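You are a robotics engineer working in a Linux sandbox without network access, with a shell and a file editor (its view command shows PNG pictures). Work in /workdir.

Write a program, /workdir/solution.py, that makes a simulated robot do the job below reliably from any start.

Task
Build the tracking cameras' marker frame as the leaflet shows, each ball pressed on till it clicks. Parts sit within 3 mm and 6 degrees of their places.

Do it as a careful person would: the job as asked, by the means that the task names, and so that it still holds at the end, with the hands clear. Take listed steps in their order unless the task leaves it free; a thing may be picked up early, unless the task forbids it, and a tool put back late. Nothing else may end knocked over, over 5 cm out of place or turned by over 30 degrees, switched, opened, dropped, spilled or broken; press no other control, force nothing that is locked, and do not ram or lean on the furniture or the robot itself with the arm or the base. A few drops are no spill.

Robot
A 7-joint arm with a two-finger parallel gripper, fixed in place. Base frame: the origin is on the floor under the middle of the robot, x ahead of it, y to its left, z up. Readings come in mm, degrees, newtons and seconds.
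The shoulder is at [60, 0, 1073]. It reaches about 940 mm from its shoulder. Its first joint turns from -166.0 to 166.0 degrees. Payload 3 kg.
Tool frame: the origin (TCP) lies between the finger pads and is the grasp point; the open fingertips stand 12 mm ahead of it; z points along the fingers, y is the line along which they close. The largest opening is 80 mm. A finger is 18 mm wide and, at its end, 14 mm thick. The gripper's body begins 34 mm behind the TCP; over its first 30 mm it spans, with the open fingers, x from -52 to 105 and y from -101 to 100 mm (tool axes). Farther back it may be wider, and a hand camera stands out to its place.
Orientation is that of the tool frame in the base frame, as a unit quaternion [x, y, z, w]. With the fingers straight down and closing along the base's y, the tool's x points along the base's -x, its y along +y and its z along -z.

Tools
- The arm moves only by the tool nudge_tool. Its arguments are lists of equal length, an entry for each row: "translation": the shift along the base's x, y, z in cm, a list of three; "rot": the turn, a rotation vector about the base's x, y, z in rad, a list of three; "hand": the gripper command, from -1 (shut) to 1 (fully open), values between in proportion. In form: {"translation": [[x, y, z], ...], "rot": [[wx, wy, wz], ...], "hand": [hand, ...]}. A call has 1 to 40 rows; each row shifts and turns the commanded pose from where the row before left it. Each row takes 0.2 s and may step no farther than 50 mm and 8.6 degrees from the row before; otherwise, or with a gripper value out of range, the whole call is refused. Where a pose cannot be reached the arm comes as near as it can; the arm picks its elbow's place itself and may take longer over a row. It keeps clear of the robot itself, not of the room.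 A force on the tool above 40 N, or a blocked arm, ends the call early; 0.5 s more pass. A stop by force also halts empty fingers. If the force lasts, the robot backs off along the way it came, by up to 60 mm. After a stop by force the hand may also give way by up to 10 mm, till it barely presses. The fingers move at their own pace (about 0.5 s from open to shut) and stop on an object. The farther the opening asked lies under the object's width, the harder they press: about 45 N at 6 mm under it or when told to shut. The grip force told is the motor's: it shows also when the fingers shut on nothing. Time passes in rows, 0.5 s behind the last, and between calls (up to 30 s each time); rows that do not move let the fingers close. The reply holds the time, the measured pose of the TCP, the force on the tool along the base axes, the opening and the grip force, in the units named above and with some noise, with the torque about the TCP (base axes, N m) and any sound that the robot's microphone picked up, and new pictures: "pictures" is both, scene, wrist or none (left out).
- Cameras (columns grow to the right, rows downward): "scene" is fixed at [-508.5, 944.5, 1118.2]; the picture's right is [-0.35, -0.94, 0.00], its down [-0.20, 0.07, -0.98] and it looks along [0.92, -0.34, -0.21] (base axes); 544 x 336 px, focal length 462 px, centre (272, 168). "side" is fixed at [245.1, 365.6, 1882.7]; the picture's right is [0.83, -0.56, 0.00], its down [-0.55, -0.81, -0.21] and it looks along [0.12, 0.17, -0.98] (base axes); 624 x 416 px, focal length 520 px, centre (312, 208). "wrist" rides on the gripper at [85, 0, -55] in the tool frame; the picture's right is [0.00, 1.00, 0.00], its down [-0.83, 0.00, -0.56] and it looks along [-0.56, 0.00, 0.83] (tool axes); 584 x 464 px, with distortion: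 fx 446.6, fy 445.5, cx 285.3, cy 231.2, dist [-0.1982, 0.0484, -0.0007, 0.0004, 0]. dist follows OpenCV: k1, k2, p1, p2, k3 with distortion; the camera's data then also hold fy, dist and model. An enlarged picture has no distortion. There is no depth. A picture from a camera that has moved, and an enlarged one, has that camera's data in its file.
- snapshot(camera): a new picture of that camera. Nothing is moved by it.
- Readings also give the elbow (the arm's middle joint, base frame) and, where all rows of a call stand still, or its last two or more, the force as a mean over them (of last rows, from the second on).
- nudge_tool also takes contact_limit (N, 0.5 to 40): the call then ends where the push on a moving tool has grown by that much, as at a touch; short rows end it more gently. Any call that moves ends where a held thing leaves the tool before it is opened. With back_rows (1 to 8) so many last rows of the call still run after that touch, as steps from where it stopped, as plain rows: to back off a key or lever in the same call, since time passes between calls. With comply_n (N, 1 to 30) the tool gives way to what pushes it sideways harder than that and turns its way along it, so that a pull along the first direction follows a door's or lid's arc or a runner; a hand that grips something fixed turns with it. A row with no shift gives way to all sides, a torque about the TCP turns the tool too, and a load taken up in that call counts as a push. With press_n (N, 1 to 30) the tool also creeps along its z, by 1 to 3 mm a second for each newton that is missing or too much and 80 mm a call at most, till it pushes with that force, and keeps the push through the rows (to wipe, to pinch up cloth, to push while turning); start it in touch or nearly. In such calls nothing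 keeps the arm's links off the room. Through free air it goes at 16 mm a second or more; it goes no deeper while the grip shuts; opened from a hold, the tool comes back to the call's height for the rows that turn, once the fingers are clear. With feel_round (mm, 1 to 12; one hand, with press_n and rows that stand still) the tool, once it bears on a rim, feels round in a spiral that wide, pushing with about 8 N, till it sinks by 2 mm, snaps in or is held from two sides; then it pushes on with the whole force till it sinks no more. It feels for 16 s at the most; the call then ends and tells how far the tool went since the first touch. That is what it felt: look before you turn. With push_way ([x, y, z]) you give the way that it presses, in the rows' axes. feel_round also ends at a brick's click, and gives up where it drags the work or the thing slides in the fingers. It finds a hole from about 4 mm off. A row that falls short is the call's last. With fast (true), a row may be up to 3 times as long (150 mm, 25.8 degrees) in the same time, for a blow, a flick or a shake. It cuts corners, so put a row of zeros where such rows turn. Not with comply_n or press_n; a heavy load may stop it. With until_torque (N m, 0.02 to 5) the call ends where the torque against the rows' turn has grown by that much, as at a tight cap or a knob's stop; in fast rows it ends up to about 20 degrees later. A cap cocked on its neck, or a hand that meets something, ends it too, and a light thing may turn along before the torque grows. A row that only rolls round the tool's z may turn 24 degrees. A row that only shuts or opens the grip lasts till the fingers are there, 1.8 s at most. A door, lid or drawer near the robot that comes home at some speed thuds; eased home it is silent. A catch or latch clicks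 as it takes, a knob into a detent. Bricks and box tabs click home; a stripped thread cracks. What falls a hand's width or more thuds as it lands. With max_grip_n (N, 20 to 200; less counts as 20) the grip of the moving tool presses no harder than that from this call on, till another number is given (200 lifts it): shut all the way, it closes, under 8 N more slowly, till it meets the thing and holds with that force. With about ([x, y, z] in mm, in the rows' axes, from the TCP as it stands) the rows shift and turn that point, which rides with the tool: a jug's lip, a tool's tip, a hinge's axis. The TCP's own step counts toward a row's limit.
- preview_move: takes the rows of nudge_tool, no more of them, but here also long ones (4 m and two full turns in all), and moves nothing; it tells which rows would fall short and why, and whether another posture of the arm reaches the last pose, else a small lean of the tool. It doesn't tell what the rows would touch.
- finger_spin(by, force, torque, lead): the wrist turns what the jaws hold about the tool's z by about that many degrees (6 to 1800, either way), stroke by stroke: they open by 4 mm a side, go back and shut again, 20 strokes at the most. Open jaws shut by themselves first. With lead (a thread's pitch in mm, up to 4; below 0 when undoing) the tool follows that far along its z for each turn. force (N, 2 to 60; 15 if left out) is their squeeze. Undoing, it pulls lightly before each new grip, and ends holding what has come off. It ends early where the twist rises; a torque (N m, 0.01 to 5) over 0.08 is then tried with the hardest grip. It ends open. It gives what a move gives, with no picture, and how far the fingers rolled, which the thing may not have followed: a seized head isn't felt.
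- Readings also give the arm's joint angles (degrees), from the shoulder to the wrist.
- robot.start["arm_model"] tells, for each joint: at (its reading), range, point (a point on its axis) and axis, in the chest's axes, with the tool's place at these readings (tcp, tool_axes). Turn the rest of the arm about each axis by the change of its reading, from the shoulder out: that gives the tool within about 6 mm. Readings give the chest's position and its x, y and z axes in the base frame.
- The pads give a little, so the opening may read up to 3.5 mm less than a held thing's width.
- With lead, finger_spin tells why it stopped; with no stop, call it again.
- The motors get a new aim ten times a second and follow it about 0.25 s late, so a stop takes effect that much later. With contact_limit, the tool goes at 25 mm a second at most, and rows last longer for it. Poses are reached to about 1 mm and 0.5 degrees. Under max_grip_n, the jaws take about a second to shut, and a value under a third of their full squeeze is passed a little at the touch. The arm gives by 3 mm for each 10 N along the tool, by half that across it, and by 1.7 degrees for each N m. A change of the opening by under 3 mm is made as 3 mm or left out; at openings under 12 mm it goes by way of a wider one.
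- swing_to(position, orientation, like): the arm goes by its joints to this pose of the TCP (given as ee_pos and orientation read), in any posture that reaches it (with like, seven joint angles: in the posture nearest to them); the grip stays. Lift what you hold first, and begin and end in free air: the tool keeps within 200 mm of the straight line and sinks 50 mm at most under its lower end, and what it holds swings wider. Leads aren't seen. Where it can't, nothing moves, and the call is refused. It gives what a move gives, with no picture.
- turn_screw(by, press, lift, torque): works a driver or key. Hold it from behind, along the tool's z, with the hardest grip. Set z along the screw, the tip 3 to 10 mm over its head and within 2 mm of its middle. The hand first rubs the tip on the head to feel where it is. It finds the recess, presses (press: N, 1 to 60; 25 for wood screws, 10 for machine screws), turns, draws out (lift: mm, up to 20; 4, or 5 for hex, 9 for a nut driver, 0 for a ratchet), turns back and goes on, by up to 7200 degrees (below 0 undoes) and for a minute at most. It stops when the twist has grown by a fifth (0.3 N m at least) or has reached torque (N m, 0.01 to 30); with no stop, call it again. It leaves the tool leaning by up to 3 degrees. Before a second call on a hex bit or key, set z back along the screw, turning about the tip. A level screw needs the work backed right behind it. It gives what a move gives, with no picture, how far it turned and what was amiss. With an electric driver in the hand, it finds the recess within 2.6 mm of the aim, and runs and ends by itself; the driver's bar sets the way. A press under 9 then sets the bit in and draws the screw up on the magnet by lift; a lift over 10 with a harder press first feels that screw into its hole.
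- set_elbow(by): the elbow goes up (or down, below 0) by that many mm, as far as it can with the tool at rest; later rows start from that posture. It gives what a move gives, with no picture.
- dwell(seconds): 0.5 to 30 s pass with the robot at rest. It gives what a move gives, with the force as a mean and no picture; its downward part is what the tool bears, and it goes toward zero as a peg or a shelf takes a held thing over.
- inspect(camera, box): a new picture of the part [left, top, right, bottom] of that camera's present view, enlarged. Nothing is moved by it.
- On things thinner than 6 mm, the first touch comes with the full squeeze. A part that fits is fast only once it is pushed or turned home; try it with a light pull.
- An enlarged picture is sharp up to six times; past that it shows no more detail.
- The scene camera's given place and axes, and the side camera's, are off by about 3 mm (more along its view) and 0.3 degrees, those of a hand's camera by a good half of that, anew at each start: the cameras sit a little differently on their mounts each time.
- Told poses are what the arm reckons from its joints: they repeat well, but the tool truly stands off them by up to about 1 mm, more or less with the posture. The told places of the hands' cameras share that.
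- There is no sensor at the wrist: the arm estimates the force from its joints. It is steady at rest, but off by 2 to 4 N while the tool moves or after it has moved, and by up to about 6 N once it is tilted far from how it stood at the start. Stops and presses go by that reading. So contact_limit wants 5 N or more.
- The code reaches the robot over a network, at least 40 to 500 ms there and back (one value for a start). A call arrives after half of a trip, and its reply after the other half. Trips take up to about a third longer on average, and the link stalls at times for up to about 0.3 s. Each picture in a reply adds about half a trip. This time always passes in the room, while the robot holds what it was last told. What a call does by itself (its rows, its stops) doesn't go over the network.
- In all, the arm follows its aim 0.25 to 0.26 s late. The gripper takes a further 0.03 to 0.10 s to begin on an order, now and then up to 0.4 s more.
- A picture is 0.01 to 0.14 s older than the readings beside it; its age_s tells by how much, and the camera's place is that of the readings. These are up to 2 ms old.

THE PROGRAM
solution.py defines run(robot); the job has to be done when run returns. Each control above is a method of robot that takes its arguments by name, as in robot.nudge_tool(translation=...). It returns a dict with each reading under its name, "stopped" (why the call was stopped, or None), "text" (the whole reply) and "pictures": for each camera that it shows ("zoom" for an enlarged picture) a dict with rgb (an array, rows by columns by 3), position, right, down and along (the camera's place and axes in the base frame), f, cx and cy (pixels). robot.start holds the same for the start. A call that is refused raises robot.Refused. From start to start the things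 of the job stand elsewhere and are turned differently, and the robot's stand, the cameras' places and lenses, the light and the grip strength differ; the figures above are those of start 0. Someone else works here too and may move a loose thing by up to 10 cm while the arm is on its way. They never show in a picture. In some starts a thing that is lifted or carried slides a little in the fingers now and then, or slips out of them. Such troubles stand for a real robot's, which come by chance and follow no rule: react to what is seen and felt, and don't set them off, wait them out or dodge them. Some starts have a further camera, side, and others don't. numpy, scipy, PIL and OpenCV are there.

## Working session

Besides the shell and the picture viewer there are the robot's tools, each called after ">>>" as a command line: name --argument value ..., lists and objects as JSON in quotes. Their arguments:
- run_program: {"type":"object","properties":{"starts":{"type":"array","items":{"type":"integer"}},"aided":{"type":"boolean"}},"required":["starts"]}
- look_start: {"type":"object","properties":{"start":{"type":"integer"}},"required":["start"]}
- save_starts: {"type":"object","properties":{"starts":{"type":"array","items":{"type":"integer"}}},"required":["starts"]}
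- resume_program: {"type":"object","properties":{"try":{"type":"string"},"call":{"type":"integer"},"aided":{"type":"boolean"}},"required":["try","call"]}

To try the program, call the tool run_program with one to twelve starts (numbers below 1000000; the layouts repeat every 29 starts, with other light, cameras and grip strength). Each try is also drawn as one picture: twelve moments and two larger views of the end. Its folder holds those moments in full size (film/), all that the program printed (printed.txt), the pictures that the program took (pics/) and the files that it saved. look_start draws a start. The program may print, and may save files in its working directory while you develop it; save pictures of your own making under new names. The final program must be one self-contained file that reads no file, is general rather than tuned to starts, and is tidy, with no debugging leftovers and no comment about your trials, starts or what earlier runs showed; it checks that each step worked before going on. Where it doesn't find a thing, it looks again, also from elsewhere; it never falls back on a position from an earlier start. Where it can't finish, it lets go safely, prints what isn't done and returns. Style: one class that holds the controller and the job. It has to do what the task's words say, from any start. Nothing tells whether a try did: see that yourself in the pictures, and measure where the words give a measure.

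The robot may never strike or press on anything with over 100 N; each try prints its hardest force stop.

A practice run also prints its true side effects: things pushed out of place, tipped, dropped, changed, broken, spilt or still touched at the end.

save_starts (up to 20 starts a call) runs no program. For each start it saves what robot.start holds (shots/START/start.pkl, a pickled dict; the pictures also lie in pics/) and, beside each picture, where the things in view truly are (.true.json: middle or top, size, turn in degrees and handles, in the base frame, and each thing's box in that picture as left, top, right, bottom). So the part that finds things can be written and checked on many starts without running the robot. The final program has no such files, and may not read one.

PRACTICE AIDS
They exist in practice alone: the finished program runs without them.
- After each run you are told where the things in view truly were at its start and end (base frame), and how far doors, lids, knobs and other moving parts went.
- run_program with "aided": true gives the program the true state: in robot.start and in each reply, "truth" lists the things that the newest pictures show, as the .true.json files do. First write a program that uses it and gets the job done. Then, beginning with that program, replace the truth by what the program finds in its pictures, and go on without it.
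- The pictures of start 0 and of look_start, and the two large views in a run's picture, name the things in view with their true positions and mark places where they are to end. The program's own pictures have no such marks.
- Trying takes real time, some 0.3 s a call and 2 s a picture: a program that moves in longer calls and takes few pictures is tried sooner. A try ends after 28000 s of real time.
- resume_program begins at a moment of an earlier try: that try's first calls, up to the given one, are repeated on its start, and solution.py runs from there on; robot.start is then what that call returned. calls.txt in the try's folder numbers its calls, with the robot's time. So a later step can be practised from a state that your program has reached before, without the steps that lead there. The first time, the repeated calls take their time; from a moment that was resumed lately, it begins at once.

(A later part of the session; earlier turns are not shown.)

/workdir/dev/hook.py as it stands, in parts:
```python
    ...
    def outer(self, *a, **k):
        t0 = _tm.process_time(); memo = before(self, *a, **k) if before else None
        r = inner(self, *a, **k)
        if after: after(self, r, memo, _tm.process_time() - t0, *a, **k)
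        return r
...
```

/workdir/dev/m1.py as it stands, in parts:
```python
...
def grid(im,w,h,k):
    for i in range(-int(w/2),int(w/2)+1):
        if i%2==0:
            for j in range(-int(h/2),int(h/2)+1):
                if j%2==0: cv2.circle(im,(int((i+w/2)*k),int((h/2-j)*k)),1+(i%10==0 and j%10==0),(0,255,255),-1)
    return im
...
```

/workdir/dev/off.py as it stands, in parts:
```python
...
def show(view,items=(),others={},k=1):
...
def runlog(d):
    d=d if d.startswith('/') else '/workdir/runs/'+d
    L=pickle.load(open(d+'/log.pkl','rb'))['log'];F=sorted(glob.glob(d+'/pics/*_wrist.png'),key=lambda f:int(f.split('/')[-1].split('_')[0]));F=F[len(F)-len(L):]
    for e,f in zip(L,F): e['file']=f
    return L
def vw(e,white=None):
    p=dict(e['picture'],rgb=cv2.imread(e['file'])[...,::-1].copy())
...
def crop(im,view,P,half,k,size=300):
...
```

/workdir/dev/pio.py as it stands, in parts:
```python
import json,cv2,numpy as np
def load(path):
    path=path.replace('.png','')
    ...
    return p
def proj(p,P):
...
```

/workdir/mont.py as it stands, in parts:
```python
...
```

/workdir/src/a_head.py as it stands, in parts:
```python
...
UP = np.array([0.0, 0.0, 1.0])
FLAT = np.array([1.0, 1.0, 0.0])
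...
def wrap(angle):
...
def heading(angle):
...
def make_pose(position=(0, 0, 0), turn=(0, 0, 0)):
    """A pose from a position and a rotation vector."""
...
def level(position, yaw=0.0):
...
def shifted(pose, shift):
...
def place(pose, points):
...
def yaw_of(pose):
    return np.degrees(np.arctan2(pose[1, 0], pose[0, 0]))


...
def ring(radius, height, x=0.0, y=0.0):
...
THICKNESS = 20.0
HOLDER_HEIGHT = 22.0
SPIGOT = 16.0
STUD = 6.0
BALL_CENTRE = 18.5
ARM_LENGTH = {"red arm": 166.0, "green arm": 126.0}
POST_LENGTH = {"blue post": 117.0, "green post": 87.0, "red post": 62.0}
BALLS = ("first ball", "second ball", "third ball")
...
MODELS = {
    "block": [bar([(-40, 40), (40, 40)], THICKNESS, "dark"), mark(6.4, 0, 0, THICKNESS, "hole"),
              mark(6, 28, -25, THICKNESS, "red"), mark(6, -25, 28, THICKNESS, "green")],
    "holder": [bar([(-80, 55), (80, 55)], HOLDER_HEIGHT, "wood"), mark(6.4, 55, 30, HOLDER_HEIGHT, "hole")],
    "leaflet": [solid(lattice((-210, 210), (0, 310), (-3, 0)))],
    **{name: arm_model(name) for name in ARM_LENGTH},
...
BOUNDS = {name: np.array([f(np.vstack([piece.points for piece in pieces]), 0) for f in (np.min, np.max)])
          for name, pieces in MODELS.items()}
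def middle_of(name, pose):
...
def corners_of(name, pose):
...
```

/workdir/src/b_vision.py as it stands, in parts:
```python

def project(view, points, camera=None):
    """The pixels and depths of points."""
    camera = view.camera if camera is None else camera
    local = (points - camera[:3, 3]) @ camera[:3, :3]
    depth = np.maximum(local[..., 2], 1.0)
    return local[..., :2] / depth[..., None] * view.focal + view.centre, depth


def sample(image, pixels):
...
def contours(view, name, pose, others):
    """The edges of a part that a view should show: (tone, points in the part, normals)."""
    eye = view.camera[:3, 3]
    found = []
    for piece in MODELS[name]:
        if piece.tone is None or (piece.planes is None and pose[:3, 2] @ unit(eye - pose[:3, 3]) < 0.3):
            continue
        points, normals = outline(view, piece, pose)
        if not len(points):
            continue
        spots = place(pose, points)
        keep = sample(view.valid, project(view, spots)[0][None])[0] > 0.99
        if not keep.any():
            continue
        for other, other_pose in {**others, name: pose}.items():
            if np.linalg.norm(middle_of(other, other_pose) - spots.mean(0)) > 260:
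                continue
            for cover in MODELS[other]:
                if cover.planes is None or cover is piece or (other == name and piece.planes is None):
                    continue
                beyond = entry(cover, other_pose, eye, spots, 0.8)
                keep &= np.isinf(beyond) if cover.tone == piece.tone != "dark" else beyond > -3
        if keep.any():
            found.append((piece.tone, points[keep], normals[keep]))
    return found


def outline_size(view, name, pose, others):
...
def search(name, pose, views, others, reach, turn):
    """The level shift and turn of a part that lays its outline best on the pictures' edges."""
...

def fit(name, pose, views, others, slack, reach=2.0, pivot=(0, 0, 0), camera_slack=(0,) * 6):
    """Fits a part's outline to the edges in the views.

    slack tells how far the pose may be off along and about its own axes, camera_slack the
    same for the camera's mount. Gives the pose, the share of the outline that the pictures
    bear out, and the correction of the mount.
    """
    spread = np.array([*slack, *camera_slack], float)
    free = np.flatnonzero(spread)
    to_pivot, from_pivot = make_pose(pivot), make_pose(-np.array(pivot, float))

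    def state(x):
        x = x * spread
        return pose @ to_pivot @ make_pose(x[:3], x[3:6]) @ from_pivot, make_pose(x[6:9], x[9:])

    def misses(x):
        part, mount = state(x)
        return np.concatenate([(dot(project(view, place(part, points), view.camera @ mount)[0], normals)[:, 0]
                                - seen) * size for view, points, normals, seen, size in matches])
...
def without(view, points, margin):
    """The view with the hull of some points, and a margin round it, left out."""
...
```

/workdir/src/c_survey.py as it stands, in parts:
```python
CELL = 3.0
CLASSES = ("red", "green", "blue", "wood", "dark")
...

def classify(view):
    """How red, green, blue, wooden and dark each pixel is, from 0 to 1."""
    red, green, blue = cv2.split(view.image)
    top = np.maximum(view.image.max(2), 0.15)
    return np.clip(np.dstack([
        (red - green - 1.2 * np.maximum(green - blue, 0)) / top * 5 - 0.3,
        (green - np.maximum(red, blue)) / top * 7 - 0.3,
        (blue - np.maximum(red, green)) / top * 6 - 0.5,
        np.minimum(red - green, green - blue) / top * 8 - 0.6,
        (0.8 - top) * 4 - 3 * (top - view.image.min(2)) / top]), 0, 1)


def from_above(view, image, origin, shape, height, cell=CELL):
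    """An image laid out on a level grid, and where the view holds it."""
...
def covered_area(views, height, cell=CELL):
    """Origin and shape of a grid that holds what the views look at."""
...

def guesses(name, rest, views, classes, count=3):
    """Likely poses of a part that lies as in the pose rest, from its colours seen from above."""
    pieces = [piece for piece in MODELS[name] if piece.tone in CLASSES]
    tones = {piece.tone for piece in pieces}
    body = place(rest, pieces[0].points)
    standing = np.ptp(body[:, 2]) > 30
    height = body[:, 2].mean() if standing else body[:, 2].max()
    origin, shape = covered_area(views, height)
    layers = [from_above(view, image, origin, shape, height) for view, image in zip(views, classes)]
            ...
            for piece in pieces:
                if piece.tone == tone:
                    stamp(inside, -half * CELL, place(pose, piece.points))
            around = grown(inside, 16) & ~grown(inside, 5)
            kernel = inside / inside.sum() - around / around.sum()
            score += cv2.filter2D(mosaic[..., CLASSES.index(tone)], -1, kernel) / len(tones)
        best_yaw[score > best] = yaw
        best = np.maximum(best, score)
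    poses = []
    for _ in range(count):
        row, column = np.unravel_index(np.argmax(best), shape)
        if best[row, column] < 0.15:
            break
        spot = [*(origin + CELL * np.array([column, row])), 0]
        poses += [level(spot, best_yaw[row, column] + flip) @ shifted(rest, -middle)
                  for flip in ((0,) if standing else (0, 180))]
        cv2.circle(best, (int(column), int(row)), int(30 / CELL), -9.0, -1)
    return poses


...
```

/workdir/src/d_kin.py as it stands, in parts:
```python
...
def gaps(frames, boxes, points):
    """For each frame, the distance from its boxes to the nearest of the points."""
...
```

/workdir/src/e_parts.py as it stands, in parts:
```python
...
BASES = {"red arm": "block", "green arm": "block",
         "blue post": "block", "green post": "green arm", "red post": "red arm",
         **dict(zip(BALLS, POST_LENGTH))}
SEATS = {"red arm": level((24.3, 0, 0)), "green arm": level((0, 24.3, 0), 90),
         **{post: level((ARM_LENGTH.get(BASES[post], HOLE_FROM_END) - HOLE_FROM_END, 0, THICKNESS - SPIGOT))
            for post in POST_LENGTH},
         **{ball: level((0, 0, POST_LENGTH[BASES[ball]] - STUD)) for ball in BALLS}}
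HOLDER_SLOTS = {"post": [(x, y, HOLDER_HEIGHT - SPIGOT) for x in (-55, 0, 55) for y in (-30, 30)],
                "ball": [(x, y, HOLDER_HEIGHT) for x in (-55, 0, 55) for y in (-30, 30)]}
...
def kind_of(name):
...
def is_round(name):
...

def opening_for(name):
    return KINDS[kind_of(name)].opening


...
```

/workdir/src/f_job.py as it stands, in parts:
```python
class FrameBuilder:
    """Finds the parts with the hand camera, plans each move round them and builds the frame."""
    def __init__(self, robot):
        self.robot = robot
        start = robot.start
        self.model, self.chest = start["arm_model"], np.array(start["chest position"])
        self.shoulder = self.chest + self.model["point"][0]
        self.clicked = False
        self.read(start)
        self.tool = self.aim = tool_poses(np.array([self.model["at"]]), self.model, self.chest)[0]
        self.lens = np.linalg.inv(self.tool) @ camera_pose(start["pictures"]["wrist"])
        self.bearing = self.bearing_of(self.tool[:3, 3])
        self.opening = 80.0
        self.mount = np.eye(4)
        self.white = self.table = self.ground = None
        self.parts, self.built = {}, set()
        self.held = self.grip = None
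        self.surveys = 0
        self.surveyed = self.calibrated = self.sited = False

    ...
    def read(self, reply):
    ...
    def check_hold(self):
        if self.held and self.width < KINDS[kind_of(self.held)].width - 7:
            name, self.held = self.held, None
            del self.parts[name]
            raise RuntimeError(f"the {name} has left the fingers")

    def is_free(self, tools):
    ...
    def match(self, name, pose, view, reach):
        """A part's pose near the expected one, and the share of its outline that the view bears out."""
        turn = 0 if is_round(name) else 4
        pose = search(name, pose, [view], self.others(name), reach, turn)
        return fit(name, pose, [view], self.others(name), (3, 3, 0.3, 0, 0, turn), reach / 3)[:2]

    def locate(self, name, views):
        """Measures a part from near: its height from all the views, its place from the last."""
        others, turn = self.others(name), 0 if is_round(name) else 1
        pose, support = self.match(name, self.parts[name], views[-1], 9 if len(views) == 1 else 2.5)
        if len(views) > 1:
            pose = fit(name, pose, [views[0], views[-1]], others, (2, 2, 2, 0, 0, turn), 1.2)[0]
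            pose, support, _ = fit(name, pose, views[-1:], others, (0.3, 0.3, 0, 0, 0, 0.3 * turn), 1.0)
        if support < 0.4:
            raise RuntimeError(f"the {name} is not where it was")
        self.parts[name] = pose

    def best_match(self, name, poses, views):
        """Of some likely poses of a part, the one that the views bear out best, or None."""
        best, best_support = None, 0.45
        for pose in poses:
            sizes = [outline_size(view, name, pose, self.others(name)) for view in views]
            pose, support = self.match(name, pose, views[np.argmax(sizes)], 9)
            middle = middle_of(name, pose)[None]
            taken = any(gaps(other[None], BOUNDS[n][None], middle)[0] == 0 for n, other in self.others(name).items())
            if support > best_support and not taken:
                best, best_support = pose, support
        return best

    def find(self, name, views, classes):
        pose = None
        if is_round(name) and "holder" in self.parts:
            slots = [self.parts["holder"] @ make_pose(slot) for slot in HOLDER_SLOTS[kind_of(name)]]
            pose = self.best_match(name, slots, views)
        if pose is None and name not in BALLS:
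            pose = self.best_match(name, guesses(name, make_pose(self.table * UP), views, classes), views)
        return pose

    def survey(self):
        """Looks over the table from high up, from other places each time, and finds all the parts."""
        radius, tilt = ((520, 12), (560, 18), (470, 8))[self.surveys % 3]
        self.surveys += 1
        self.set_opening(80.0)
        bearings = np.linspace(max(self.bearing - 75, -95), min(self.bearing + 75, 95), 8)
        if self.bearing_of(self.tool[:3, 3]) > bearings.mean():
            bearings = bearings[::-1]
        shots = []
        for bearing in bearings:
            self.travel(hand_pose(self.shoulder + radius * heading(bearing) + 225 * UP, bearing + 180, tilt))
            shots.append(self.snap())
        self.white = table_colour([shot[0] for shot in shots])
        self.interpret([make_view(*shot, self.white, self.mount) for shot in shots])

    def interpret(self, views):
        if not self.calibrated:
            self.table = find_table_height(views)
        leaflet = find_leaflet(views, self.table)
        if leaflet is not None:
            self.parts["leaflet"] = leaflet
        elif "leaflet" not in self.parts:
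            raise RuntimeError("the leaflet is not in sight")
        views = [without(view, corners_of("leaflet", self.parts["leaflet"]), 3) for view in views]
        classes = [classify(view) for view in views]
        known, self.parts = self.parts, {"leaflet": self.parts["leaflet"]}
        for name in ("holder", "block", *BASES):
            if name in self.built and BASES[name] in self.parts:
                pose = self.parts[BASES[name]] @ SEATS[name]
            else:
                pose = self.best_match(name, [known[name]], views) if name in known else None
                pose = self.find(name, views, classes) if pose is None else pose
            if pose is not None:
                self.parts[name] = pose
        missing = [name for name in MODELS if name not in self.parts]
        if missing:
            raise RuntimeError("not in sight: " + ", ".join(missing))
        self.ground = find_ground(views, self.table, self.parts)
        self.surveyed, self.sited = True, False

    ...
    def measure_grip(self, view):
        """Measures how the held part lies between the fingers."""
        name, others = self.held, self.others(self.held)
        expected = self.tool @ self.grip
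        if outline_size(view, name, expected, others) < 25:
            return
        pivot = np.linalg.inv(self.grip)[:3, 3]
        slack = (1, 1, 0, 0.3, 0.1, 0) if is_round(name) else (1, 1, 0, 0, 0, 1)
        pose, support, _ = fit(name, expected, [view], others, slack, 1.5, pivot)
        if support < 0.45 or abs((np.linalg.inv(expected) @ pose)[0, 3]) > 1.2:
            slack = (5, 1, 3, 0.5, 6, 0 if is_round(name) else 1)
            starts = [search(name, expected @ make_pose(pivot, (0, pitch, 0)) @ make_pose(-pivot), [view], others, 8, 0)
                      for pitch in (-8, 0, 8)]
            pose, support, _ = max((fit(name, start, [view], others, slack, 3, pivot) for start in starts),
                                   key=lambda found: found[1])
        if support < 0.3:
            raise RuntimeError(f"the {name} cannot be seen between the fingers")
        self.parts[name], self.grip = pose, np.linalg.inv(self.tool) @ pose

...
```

View /workdir/tmp/b.png

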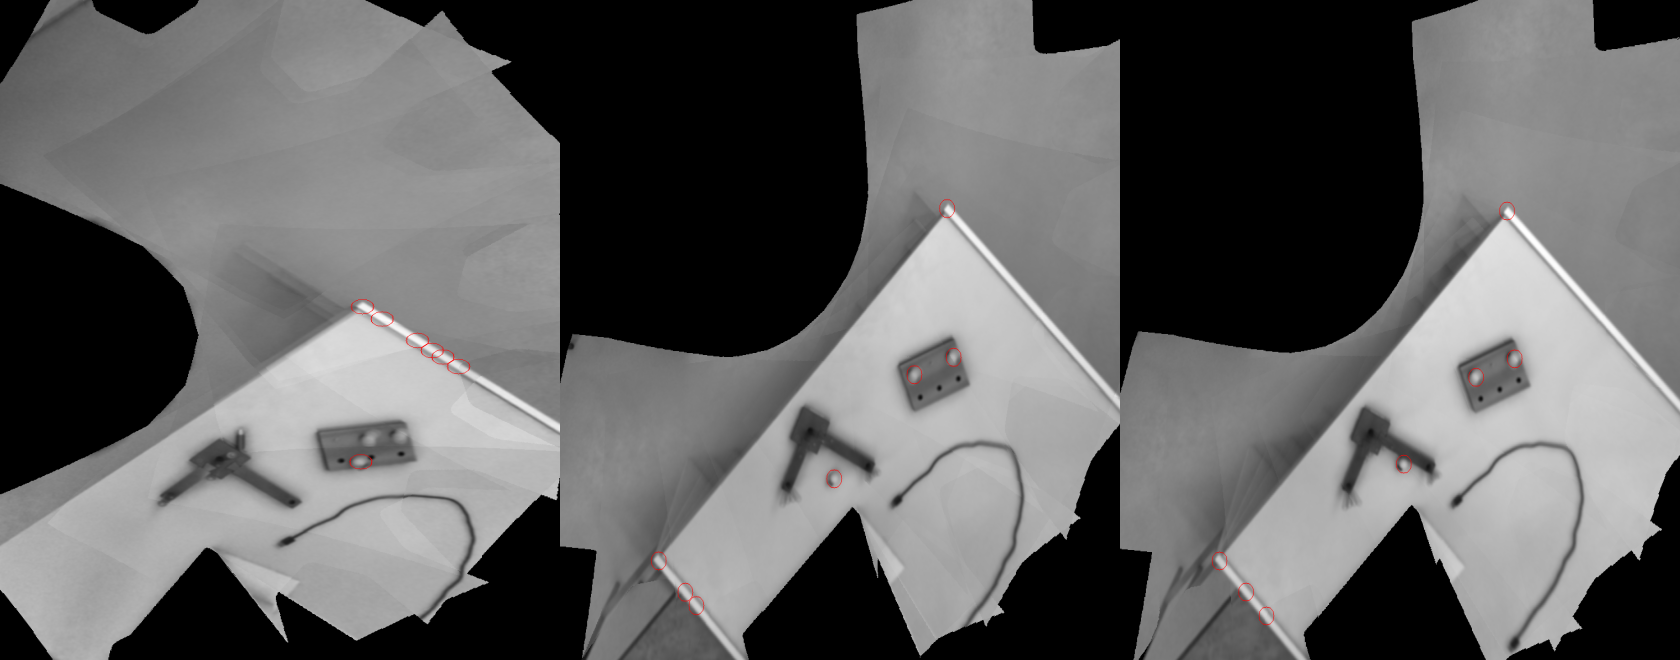

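```bash
cd /workdir && cp -r src tmp/src_v17 && python - <<'E'
import re
def sub(f,a,b,n=1):
    s=open(f).read(); assert s.count(a)>=1,(f,a); assert n!=1 or s.count(a)==1,(f,a,s.count(a)); open(f,'w').write(s.replace(a,b))
A,B,C,D,E_,F=['src/'+x for x in ('a_head.py','b_vision.py','c_survey.py','d_kin.py','e_parts.py','f_job.py')]
sub(A,"return np.degrees(np.arctan2(pose[1, 0], pose[0, 0]))","return np.degrees(np.arctan2(-pose[0, 1], pose[1, 1]))\n\n\ndef is_lying(pose):\n    return pose[2, 2] < 0.8")
sub(B,'''def project(view''','''def level_frame(name, pose):
    return level(middle_of(name, pose), yaw_of(pose))


def resting(name, height, lying=False):
    """A part's pose as it stands, or lies on its side, on a surface at a height."""
    pose = make_pose(turn=(0, lying * (79 if name in BALLS else 90), 0))
    bottom = min(place(pose, piece.points)[:, 2].min() for piece in MODELS[name])
    return shifted(pose, height * UP - bottom * UP - middle_of(name, pose) * FLAT * lying)


def project(view''')
sub(B,'''        if piece.tone is None or (piece.planes''','''        tone = piece.tone or ("grey" if is_lying(pose) else None)
        if tone is None or (piece.planes''')
sub(B,"found.append((piece.tone, points","found.append((tone, points")
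sub(B,"if cover.tone == piece.tone != \"dark\"","if cover.tone == tone != \"dark\"")
sub(B,"pivot=(0, 0, 0), camera_slack","pivot=None, camera_slack")
sub(B,'''    slack tells how far the pose may be off along and about its own axes, camera_slack the
    same for the camera's mount. Gives the pose, the share of the outline that the pictures
    bear out, and the correction of the mount.''','''    slack tells how far the pose may be off along and about the axes of the pivot (if none is
    given, level ones in the part's middle), camera_slack the same for the camera's mount. Gives
    the pose, the share of the outline that the pictures bear out, and the mount's correction.''')
sub(B,'''    to_pivot, from_pivot = make_pose(pivot), make_pose(-np.array(pivot, float))
''','''    pivot = level_frame(name, pose) if pivot is None else pivot
    on_pivot = np.linalg.inv(pivot) @ pose
''')
sub(B,"return pose @ to_pivot @ make_pose(x[:3], x[3:6]) @ from_pivot,","return pivot @ make_pose(x[:3], x[3:6]) @ on_pivot,")
sub(C,'''    poses = []
    for _ in range(count):
        row, column = np.unravel_index(np.argmax(best), shape)
        if best[row, column] < 0.15:
            break
        spot = [*(origin + CELL * np.array([column, row])), 0]
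        poses += [level(spot, best_yaw[row, column] + flip) @ shifted(rest, -middle)
                  for flip in ((0,) if standing else (0, 180))]
        cv2.circle(best, (int(column), int(row)), int(30 / CELL), -9.0, -1)
    return poses
''','''    return [level(spot, best_yaw[cell] + flip) @ shifted(rest, -middle)
            for spot, cell in peaks(best, origin, 0.15, 3) for flip in ((0,) if standing else (0, 180))]


def ball_guesses(name, views, floor):
    """Likely poses of a ball on a surface, from the places that are lighter than a ring round them."""
    height = floor + 15
    origin, shape = covered_area(views, height)
    score, count = np.zeros((2, *shape))
    for view in views:
        light = cv2.GaussianBlur(view.image.min(2), (0, 0), 1.0)
        falls = np.tanh([(from_above(view, light, origin + 4 * way, shape, height)[0]
                          - from_above(view, light, origin + 12.5 * way, shape, height)[0]) / 0.1
                         for way in heading(np.arange(0, 360, 30))[:, :2]])
        seen = from_above(view, light, origin, shape, height)[1]
        score, count = score + seen * (falls.mean(0) - falls.std(0) / 2), count + seen
    rests = [resting(name, floor)] + [level((0, 0, 0), yaw) @ resting(name, floor, True) for yaw in range(0, 360, 40)]
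    return [shifted(rest, spot - place(rest, BALL_CENTRE * UP) * FLAT)
            for spot, _ in peaks(score / (count + 0.3), origin, 0.55, 4) for rest in rests]


def leanings(name, pose):
    """A long part as it lies flat, and as it would with either end or both on another part."""
    frame, pitch = level_frame(name, pose), np.degrees(np.arctan(1.3 * THICKNESS / np.ptp(BOUNDS[name], axis=0).max()))
    return [frame @ make_pose(rise * THICKNESS * UP, (0, side * pitch, 0)) @ np.linalg.inv(frame) @ pose
            for rise, side in ((0, 0), (0.6, 1), (0.6, -1), (1, 0))]
''')
sub(C,'''def guesses(name, rest, views, classes, count=3):''','''def peaks(scores, origin, least, count):
    """The places and cells of the highest peaks of a grid."""
    for _ in range(count):
        row, column = np.unravel_index(np.argmax(scores), scores.shape)
        if scores[row, column] > least:
            yield np.array([*(origin + CELL * np.array([column, row])), 0]), (row, column)
        cv2.circle(scores, (int(column), int(row)), int(24 / CELL), -9.0, -1)


def guesses(name, rest, views, classes):''')
sub(F,'''        turn = 0 if is_round(name) else 4
        pose = search''','''        turn = play_of(name, pose)
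        pose = search''')
sub(F,'''        others, turn = self.others(name), 0 if is_round(name) else 1
        pose, support = self.match(name, self.parts[name], views[-1], 9 if len(views) == 1 else 2.5)
        if len(views) > 1:''','''        others, turn = self.others(name), 0 if is_round(name) else 1
        views = views[-1:] if is_lying(self.parts[name]) else views
        pose, support = self.match(name, self.parts[name], views[-1], 10 if len(views) == 1 else 2.5)
        if len(views) > 1:''')
sub(F,'''        if support < 0.4:
            raise RuntimeError(f"the {name} is not''','''        if support < 0.4:
            self.astray.add(name)
            raise RuntimeError(f"the {name} is not''')
s=open(F).read()
i,j=s.index("    def best_match("),s.index("    def survey(")
s=s[:i]+'''    def best_match(self, name, poses, views):
        """Of some likely poses of a part, the one that the views bear out best, or None."""
        best, best_score, others = None, 0.0, self.others(name)

        def is_taken(pose):
            return any(gaps(other[None], BOUNDS[n][None], middle_of(name, pose)[None])[0] == 0 for n, other in others.items())

        for pose in poses:
            sizes = [outline_size(view, name, pose, others) for view in views]
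            if is_taken(pose) or max(sizes) < 8:
                continue
            pose, support = self.match(name, pose, views[np.argmax(sizes)], 9)
            score = support - 0.45
            if name in self.astray:
                leans = name not in BALLS and (name in ARM_LENGTH or is_lying(pose))
                pose, support, _ = fit(name, pose, views, others, (2, 2, 1 + 4 * leans, 0, 8 * leans, play_of(name, pose)), 3)
                score = (support - 0.45) * sum(outline_size(view, name, pose, others) for view in views)
            if score > best_score and not is_taken(pose):
                best, best_score = pose, score
        return best

    def find(self, name, views, classes):
        """Looks for a part where it usually is and, once it is astray, in every way that it may have fallen."""
        poses = [] if name in BALLS else guesses(name, resting(name, self.table), views, classes)
        if is_round(name) and "holder" in self.parts:
            poses += [self.parts["holder"] @ make_pose(slot) for slot in HOLDER_SLOTS[kind_of(name)]]
        pose = None if name in self.astray and name in BASES else self.best_match(name, poses, views)
        if pose is not None or name not in BASES:
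            return pose
        self.astray.add(name)
        if name in BALLS:
            poses += ball_guesses(name, views, self.table) + ball_guesses(name, views, self.table + HOLDER_HEIGHT)
        elif name in POST_LENGTH:
            poses += guesses(name, resting(name, self.table + HOLDER_HEIGHT), views, classes)
            poses += [lean for flat in guesses(name, resting(name, self.table, True), views, classes)
                      for lean in leanings(name, flat)]
        else:
            poses = [lean for flat in poses for lean in leanings(name, flat)]
        if BASES[name] in self.parts:
            poses.append(self.parts[BASES[name]] @ SEATS[name])
        return self.best_match(name, poses, views)

'''+s[j:]
open(F,'w').write(s)
sub(F,"pose = self.best_match(name, [known[name]], views) if name in known else None","pose = self.best_match(name, [known[name]], views) if name in known.keys() - self.astray else None")
sub(F,"self.parts, self.built = {}, set()","self.parts, self.built, self.astray = {}, set(), set()")
sub(F,"            del self.parts[name]\n","            del self.parts[name]\n            self.astray.add(name)\n")
sub(E_,'''def opening_for(''','''def play_of(name, pose):
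    """How far a part's turn on the table is sought beside the expected one."""
    return 0 if is_round(name) and not is_lying(pose) else 20 if name in BALLS else 4


def opening_for(''')
sub(F,'''        pivot = np.linalg.inv(self.grip)[:3, 3]
''','''        pivot = make_pose(self.tool[:3, 3]) @ shifted(expected, -expected[:3, 3])
''')
sub(F,'''search(name, expected @ make_pose(pivot, (0, pitch, 0)) @ make_pose(-pivot), [view], others, 8, 0)
                      for pitch in (-8, 0, 8)]''','''search(name, pivot @ make_pose(turn=(0, pitch, 0)) @ np.linalg.inv(pivot) @ expected, [view], others, 8, 0)
                      for pitch in (-8, 0, 8)]''')
E
cd dev && cat > t10.py <<'E'
from off import *
class R: pass
def builder(d,idx,verbose=True):
    L=runlog(d);E=[L[i] for i in idx];W=pickle.load(open('/workdir/runs/'+d+'/log.pkl','rb'))['worlds']
    r=R();r.start=W[0][3];b=FrameBuilder(r);e=E[0]
    b.table,b.parts,b.built,b.mount,b.white,b.calibrated=e['table'],dict(e['parts']),set(e['built']),e['mount'],e['white'],True
    return b,E
if __name__=='__main__':
  for d,idx,lost in (('016_start1',range(70,78),'red post'),('016_start10',range(53,61),'blue post'),('017_start20',range(71,79),'first ball'),('017_start20',range(111,119),'third ball')):
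    b,E=builder(d,idx);b.parts.pop(lost,0);b.astray={lost}
    _f=fit;sc=[]
    def fit(n,p,v,o,*a,**k):
        r=_f(n,p,v,o,*a,**k)
        if len(v)>1: sc.append((round((r[1]-.45)*sum(outline_size(x,n,r[0],o) for x in v)),round(r[1],2),n,middle_of(n,r[0]).round().astype(int).tolist(),round(yaw_of(r[0])),round(np.degrees(np.arccos(r[0][2,2])))))
        return r
    t=time.time()
    try: b.interpret([vw(e) for e in E])
    except RuntimeError as x: print(x)
    fit=_f
    print(d,f'{time.time()-t:.1f}s',b.astray,{(t['name'],tuple(t['centre']),t['yaw'],t['tilt']) for t in E[4]['truth']+E[3]['truth'] if t.get('tilt',0)>10 and t['name']!='leaflet'})
    for n in b.astray:
        seen=[]
        for s in sorted([s for s in sc if s[2]==n],reverse=True):
            if not any(np.abs(np.array(s[3])-q[3]).max()<4 and abs(wrap(s[4]-q[4]))<15 and abs(s[5]-q[5])<6 for q in seen): seen.append(s)
        print('   ',n,[s[:2]+s[3:] for s in seen[:4]])
E
python t10.py
```

```text
016_start1 13.6s {'red post', 'third ball'} {('red post', (509.0, 288.0, 782.0), -180.0, 90), ('marker ball', (717.0, 347.0, 807.0), -14.0, 79)}
    red post []
    third ball []
016_start10 7.4s {'blue post'} {('blue post', (648.0, -17.0, 796.0), 161.0, 74)}
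    blue post []
017_start20 21.6s {'third ball', 'first ball'} {('marker ball', (352.0, 660.0, 785.0), 65.0, 79), ('marker ball', (353.0, 658.0, 785.0), 65.0, 79)}
    third ball []
    first ball []
017_start20 15.8s {'third ball'} {('marker ball', (374.0, 626.0, 785.0), 68.0, 79)}
    third ball []
```

```bash
cd /workdir/dev && sed -i 's/^from off import \*/from off import *\nimport off/; s/^    t=time.time()/    t=time.time();off.fit=fit/; s/^    fit=_f/    fit=off.fit=_f/' t10.py && python t10.py
```

```text
016_start1 14.3s {'red post', 'third ball'} {('marker ball', (717.0, 347.0, 807.0), -14.0, 79), ('red post', (509.0, 288.0, 782.0), -180.0, 90)}
    red post [(64, 0.76, [510, 288, 782], 91, 92), (61, 0.8, [510, 298, 782], -90, 84), (41, 0.65, [510, 287, 791], 93, 110), (28, 0.58, [510, 290, 791], 93, 66)]
    third ball [(26, 0.72, [717, 347, 809], -119, 79), (18, 0.62, [714, 343, 809], 43, 79), (14, 0.6, [717, 348, 809], -95, 79), (14, 0.58, [713, 345, 809], 1, 79)]
016_start10 7.5s {'blue post'} {('blue post', (648.0, -17.0, 796.0), 161.0, 74)}
    blue post [(60, 0.63, [582, -206, 839], -99, 0), (32, 0.57, [582, -205, 836], 0, 0), (31, 0.51, [654, -3, 802], -113, 101), (17, 0.48, [652, -9, 793], -112, 103)]
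017_start20 23.0s {'first ball', 'third ball'} {('marker ball', (352.0, 660.0, 785.0), 65.0, 79), ('marker ball', (353.0, 658.0, 785.0), 65.0, 79)}
    first ball [(27, 0.64, [664, 377, 813], 0, 0), (26, 0.63, [664, 377, 812], -22, 0), (26, 0.63, [562, 418, 813], 0, 0), (26, 0.61, [670, 382, 810], -157, 79)]
    third ball [(10, 0.51, [353, 656, 787], 114, 79), (6, 0.49, [352, 661, 787], -103, 79), (0, 0.45, [-126, 853, 787], -85, 79), (-6, 0.35, [-122, 846, 791], 0, 0)]
017_start20 13.7s {'third ball'} {('marker ball', (374.0, 626.0, 785.0), 68.0, 79)}
    third ball [(33, 0.71, [375, 621, 787], 43, 79), (32, 0.7, [376, 625, 787], -61, 79), (20, 0.59, [373, 625, 787], 97, 79), (11, 0.56, [380, 622, 787], 157, 79)]
```

```bash
cd /workdir/dev && cat > t11.py <<'E'
from t10 import *
b,E=builder('016_start10',range(53,61));n='blue post';b.parts.pop(n,0);b.astray={n}
V=[vw(e) for e in E];V=[without(v,corners_of('leaflet',b.parts['leaflet']),3) for v in V];Cl=[classify(v) for v in V]
print(b.table,b.calibrated,{k:p[:3,3].round() for k,p in b.parts.items()})
tiles=[]
for flat in guesses(n,resting(n,b.table,True),V,Cl)[:2]:
    for p in leanings(n,flat):
        o=b.others(n);sz=[outline_size(v,n,p,o) for v in V];v=V[np.argmax(sz)]
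        q,s=b.match(n,p,v,9);r,s2,_=fit(n,q,V,o,(2,2,5,0,8,4),3)
        print(sz,middle_of(n,p),middle_of(n,q),f'{s:.2f}',middle_of(n,r),f'{s2:.2f} {yaw_of(r):.0f} {np.degrees(np.arccos(r[2,2])):.0f}')
        if len(tiles)<8 and s2>.45: tiles+=[crop(show(w,[(n,r)],o,3),w,middle_of(n,r),75,3) for w,z in zip(V,sz) if z>20][:4]
cv2.imwrite('/workdir/tmp/b.png',np.vstack([np.hstack((tiles+[tiles[0]*0]*4)[k:k+4]) for k in range(0,len(tiles),4)]))
E
python t11.py
```

```text
774.7244560172923 True {'leaflet': array([743., 414., 775.]), 'holder': array([ 552., -202.,  774.]), 'block': array([654.,  49., 775.]), 'red arm': array([660.,  72., 775.]), 'green arm': array([630.,  56., 775.]), 'green post': array([ 590., -152.,  781.]), 'red post': array([827., -70., 775.]), 'first ball': array([ 514., -251.,  797.]), 'second ball': array([ 531., -144.,  797.]), 'third ball': array([ 523., -197.,  797.])}
[40, 90, 17, 0, 63, 57, 53, 64] [649.71 -16.76 783.12] [647.14 -21.91 783.12] 0.00 [646.4  -21.16 793.47] 0.44 67 84
[30, 79, 0, 0, 71, 56, 54, 61] [649.71 -16.76 795.12] [649.56 -19.46 795.12] 0.00 [647.81 -18.24 794.34] 0.34 66 96
[31, 110, 17, 0, 93, 84, 89, 92] [649.71 -16.76 795.12] [649.71 -23.19 795.12] 0.00 [649.27 -20.12 791.94] 0.35 72 70
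[23, 98, 0, 0, 98, 87, 82, 95] [649.71 -16.76 803.12] [640.75  -7.79 803.12] 0.00 [641.77  -6.82 802.99] 0.16 68 87
[40, 85, 22, 0, 60, 55, 52, 60] [649.71 -16.76 783.12] [652.29 -10.33 783.12] 0.00 [651.94  -8.88 793.48] 0.48 -112 103
[32, 105, 16, 0, 93, 83, 87, 97] [649.71 -16.76 795.12] [648.43 -25.76 795.12] 0.00 [646.9  -22.2  793.52] 0.39 -108 111
[29, 74, 0, 0, 68, 60, 58, 61] [649.71 -16.76 795.12] [653.41  -9.18 795.12] 0.00 [652.64  -7.15 793.78] 0.47 -114 85
[23, 91, 0, 0, 97, 85, 86, 95] [649.71 -16.76 803.12] [647.68 -12.2  803.13] 0.52 [649.04 -12.96 799.45] 0.47 -114 101
```

View /workdir/tmp/b.png

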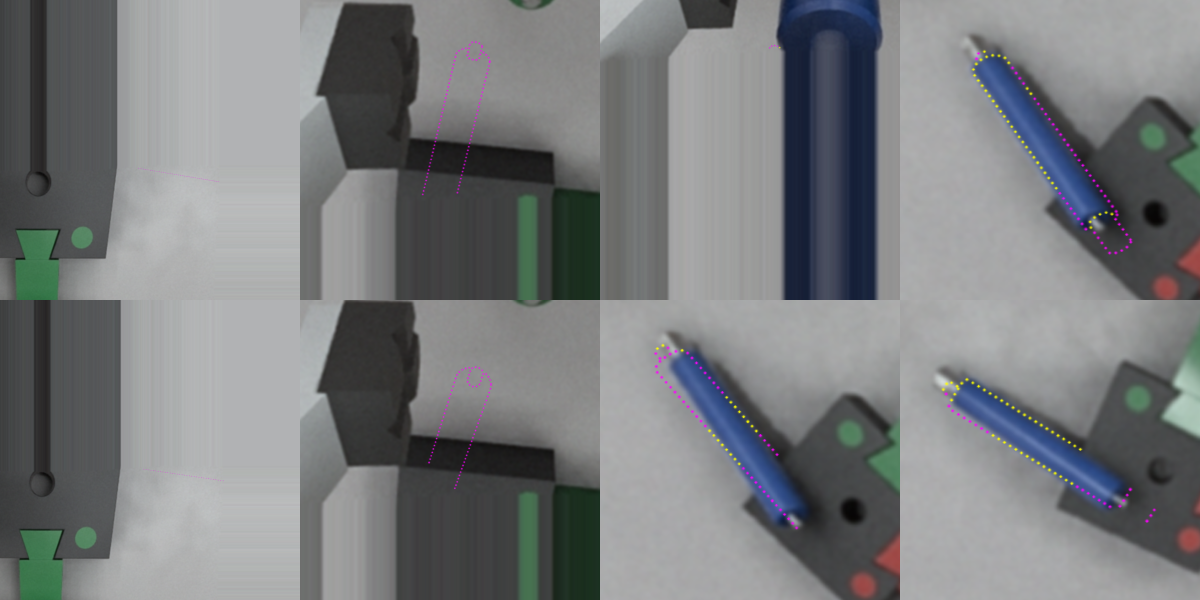

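```bash
cd /workdir && python - <<'E'
def sub(f,a,b,n=1):
    s=open(f).read(); assert s.count(a)==1,(f,a,s.count(a)); open(f,'w').write(s.replace(a,b))
C,F='src/c_survey.py','src/f_job.py'
sub(C,'''def classify(view):
    """How red, green, blue, wooden and dark each pixel is, from 0 to 1."""
    red, green, blue = cv2.split(view.image)
    top = np.maximum(view.image.max(2), 0.15)''','''def classify(image):
    """How red, green, blue, wooden and dark each pixel is, from 0 to 1."""
    red, green, blue = cv2.split(image)
    top = np.maximum(image.max(2), 0.15)''')
sub(C,"(top - view.image.min(2)) / top]), 0, 1)\n",'''(top - image.min(2)) / top]), 0, 1)


def shows_colour(view, name, pose):
    """Whether a view shows a post's own colour where the post is thought to be."""
    pixels = project(view, place(pose, np.outer(np.linspace(SPIGOT, POST_LENGTH[name] - STUD, 9), UP) + ring(7, 0)[::6, None]))[0]
    return classify(sample(view.image, pixels))[..., CLASSES.index(name.split()[0])].mean() > 0.15
''')
s=open(C).read().replace("classify(view)","classify(view.image)");open(C,'w').write(s)
sub(F,"classify(view)","classify(view.image)")
sub(F,'''            pose, support = self.match(name, pose, views[np.argmax(sizes)], 9)
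            score = support - 0.45
''','''            pose, support = self.match(name, pose, views[np.argmax(sizes)], 9)
            if name in POST_LENGTH and not shows_colour(views[np.argmax(sizes)], name, pose):
                continue
            score = support - 0.45
''')
E
cd dev; python - <<'E'
from off import *
for d in ('016_start1','016_start10'):
    L=runlog(d);print([(i,round(e['tool'][2,3])) for i,e in enumerate(L) if i>50])
E
sed -i "s/range(53,61)/range(57,65)/; s/range(70,78)/range(72,80)/" t10.py; python t10.py
```

```text
[(51, 878), (52, 953), (53, 917), (54, 902), (55, 951), (56, 928), (57, 848), (58, 922), (59, 887), (60, 873), (61, 921), (62, 897), (63, 817), (64, 1298), (65, 1298), (66, 1298), (67, 1297), (68, 1298), (69, 1298), (70, 1298), (71, 1298), (72, 1298), (73, 1298), (74, 1298), (75, 1297), (76, 1298), (77, 1298), (78, 1297), (79, 1298)]
[(51, 836), (52, 821), (53, 865), (54, 957), (55, 877), (56, 1298), (57, 1298), (58, 1298), (59, 1298), (60, 1298), (61, 1298), (62, 1298), (63, 1298)]
016_start1 20.4s {'red post', 'third ball'} {('marker ball', (717.0, 347.0, 807.0), -14.0, 79), ('red post', (509.0, 288.0, 782.0), -180.0, 90)}
    red post [(73, 0.78, [510, 298, 781], -90, 85), (66, 0.71, [510, 288, 781], 90, 90), (20, 0.52, [510, 287, 791], 93, 110), (8, 0.62, [593, 444, 791], 53, 69)]
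    third ball [(28, 0.75, [718, 347, 809], -121, 79), (16, 0.6, [714, 343, 809], 40, 79), (14, 0.61, [717, 348, 809], -87, 79), (14, 0.58, [713, 345, 809], 1, 79)]Traceback (most recent call last):
  File "/workdir/dev/t10.py", line 11, in <module>
    b,E=builder(d,idx);b.parts.pop(lost,0);b.astray={lost}
        ~~~~~~~^^^^^^^
  File "/workdir/dev/t10.py", line 5, in builder
    L=runlog(d);E=[L[i] for i in idx];W=pickle.load(open('/workdir/runs/'+d+'/log.pkl','rb'))['worlds']
                   ~^^^
IndexError: list index out of range
```

```bash
cd /workdir/dev; sed -i "s/range(57,65)/range(56,64)/" t10.py; python t10.py | tail -9
```

```text
    red post [(73, 0.78, [510, 298, 781], -90, 85), (66, 0.71, [510, 288, 781], 90, 90), (20, 0.52, [510, 287, 791], 93, 110), (8, 0.62, [593, 444, 791], 53, 69)]
    third ball [(28, 0.75, [718, 347, 809], -121, 79), (16, 0.6, [714, 343, 809], 40, 79), (14, 0.61, [717, 348, 809], -87, 79), (14, 0.58, [713, 345, 809], 1, 79)]
016_start10 8.4s {'blue post'} {('blue post', (648.0, -17.0, 796.0), 161.0, 74)}
    blue post [(145, 0.85, [648, -17, 795], 68, 73), (104, 0.75, [652, -7, 797], -112, 107), (92, 0.7, [649, -12, 800], 66, 79), (80, 0.67, [655, 0, 800], -112, 107)]
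017_start20 24.1s {'first ball', 'third ball'} {('marker ball', (352.0, 660.0, 785.0), 65.0, 79), ('marker ball', (353.0, 658.0, 785.0), 65.0, 79)}
    first ball [(27, 0.64, [664, 377, 813], 0, 0), (26, 0.63, [664, 377, 812], -22, 0), (26, 0.63, [562, 418, 813], 0, 0), (26, 0.61, [670, 382, 810], -157, 79)]
    third ball [(10, 0.51, [353, 656, 787], 114, 79), (6, 0.49, [352, 661, 787], -103, 79), (0, 0.45, [-126, 853, 787], -85, 79), (-6, 0.35, [-122, 846, 791], 0, 0)]
017_start20 16.8s {'third ball'} {('marker ball', (374.0, 626.0, 785.0), 68.0, 79)}
    third ball [(33, 0.71, [375, 621, 787], 43, 79), (32, 0.7, [376, 625, 787], -61, 79), (20, 0.59, [373, 625, 787], 97, 79), (11, 0.56, [380, 622, 787], 157, 79)]
```

```bash
cd /workdir/dev; python - <<'E'
from off import *
for d in ('017_start2','017_start3','017_start12','017_start26'):
    L=runlog(d);out=[]
    for e in L:
        if e['white'] is None or e['held'] or 'holder' not in e['parts']: continue
        for nt in e['notes']:
            if nt[0]=='locate' and nt[1]=='second ball' and nt[3]==1 and not out:
                v=vw(e);H=e['parts']['holder']
                for s in HOLDER_SLOTS['ball']:
                    px=project(v,place(H,s)[None,None])[0]
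                    if sample(v.valid,px)[0,0]>.9: out.append((s[:2],sample(v.image,px)[0,0].round(2).tolist()))
                for tone,pts,nm in contours(v,'second ball',nt[2],{}):
                    if tone=='dark': out.append(('collar',np.median(sample(v.image,(project(v,place(nt[2],pts))[0]-3*nm)[None])[0],0).round(2).tolist()))
    print(d,[(a,[round(x,2) for x in c]) for a,c in out])
E
```

```text
017_start2 [((-55, -30), [0.24, 0.15, 0.08]), ((-55, 30), [1.06, 1.09, 1.1]), ((0, -30), [0.25, 0.17, 0.09]), ((0, 30), [0.75, 0.74, 0.74]), ((55, 30), [0.44, 0.36, 0.26]), ('collar', [0.41, 0.39, 0.36])]
017_start3 [((-55, -30), [0.77, 0.76, 0.73]), ((0, -30), [0.92, 0.93, 0.93]), ((0, 30), [0.28, 0.21, 0.11]), ((55, -30), [1.12, 1.15, 1.16]), ((55, 30), [0.27, 0.2, 0.1]), ('collar', [0.48, 0.45, 0.42])]
017_start12 [((-55, 30), [0.19, 0.12, 0.05]), ((0, -30), [0.87, 0.9, 0.9]), ((0, 30), [0.14, 0.08, 0.03]), ((55, -30), [0.68, 0.69, 0.69]), ((55, 30), [0.07, 0.04, 0.02]), ('collar', [0.4, 0.37, 0.36])]
017_start26 [((-55, -30), [0.38, 0.28, 0.15]), ((0, -30), [0.86, 0.86, 0.86]), ((0, 30), [0.22, 0.16, 0.08]), ((55, -30), [1.03, 1.06, 1.06]), ((55, 30), [0.32, 0.23, 0.13]), ('collar', [0.35, 0.32, 0.29])]
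```

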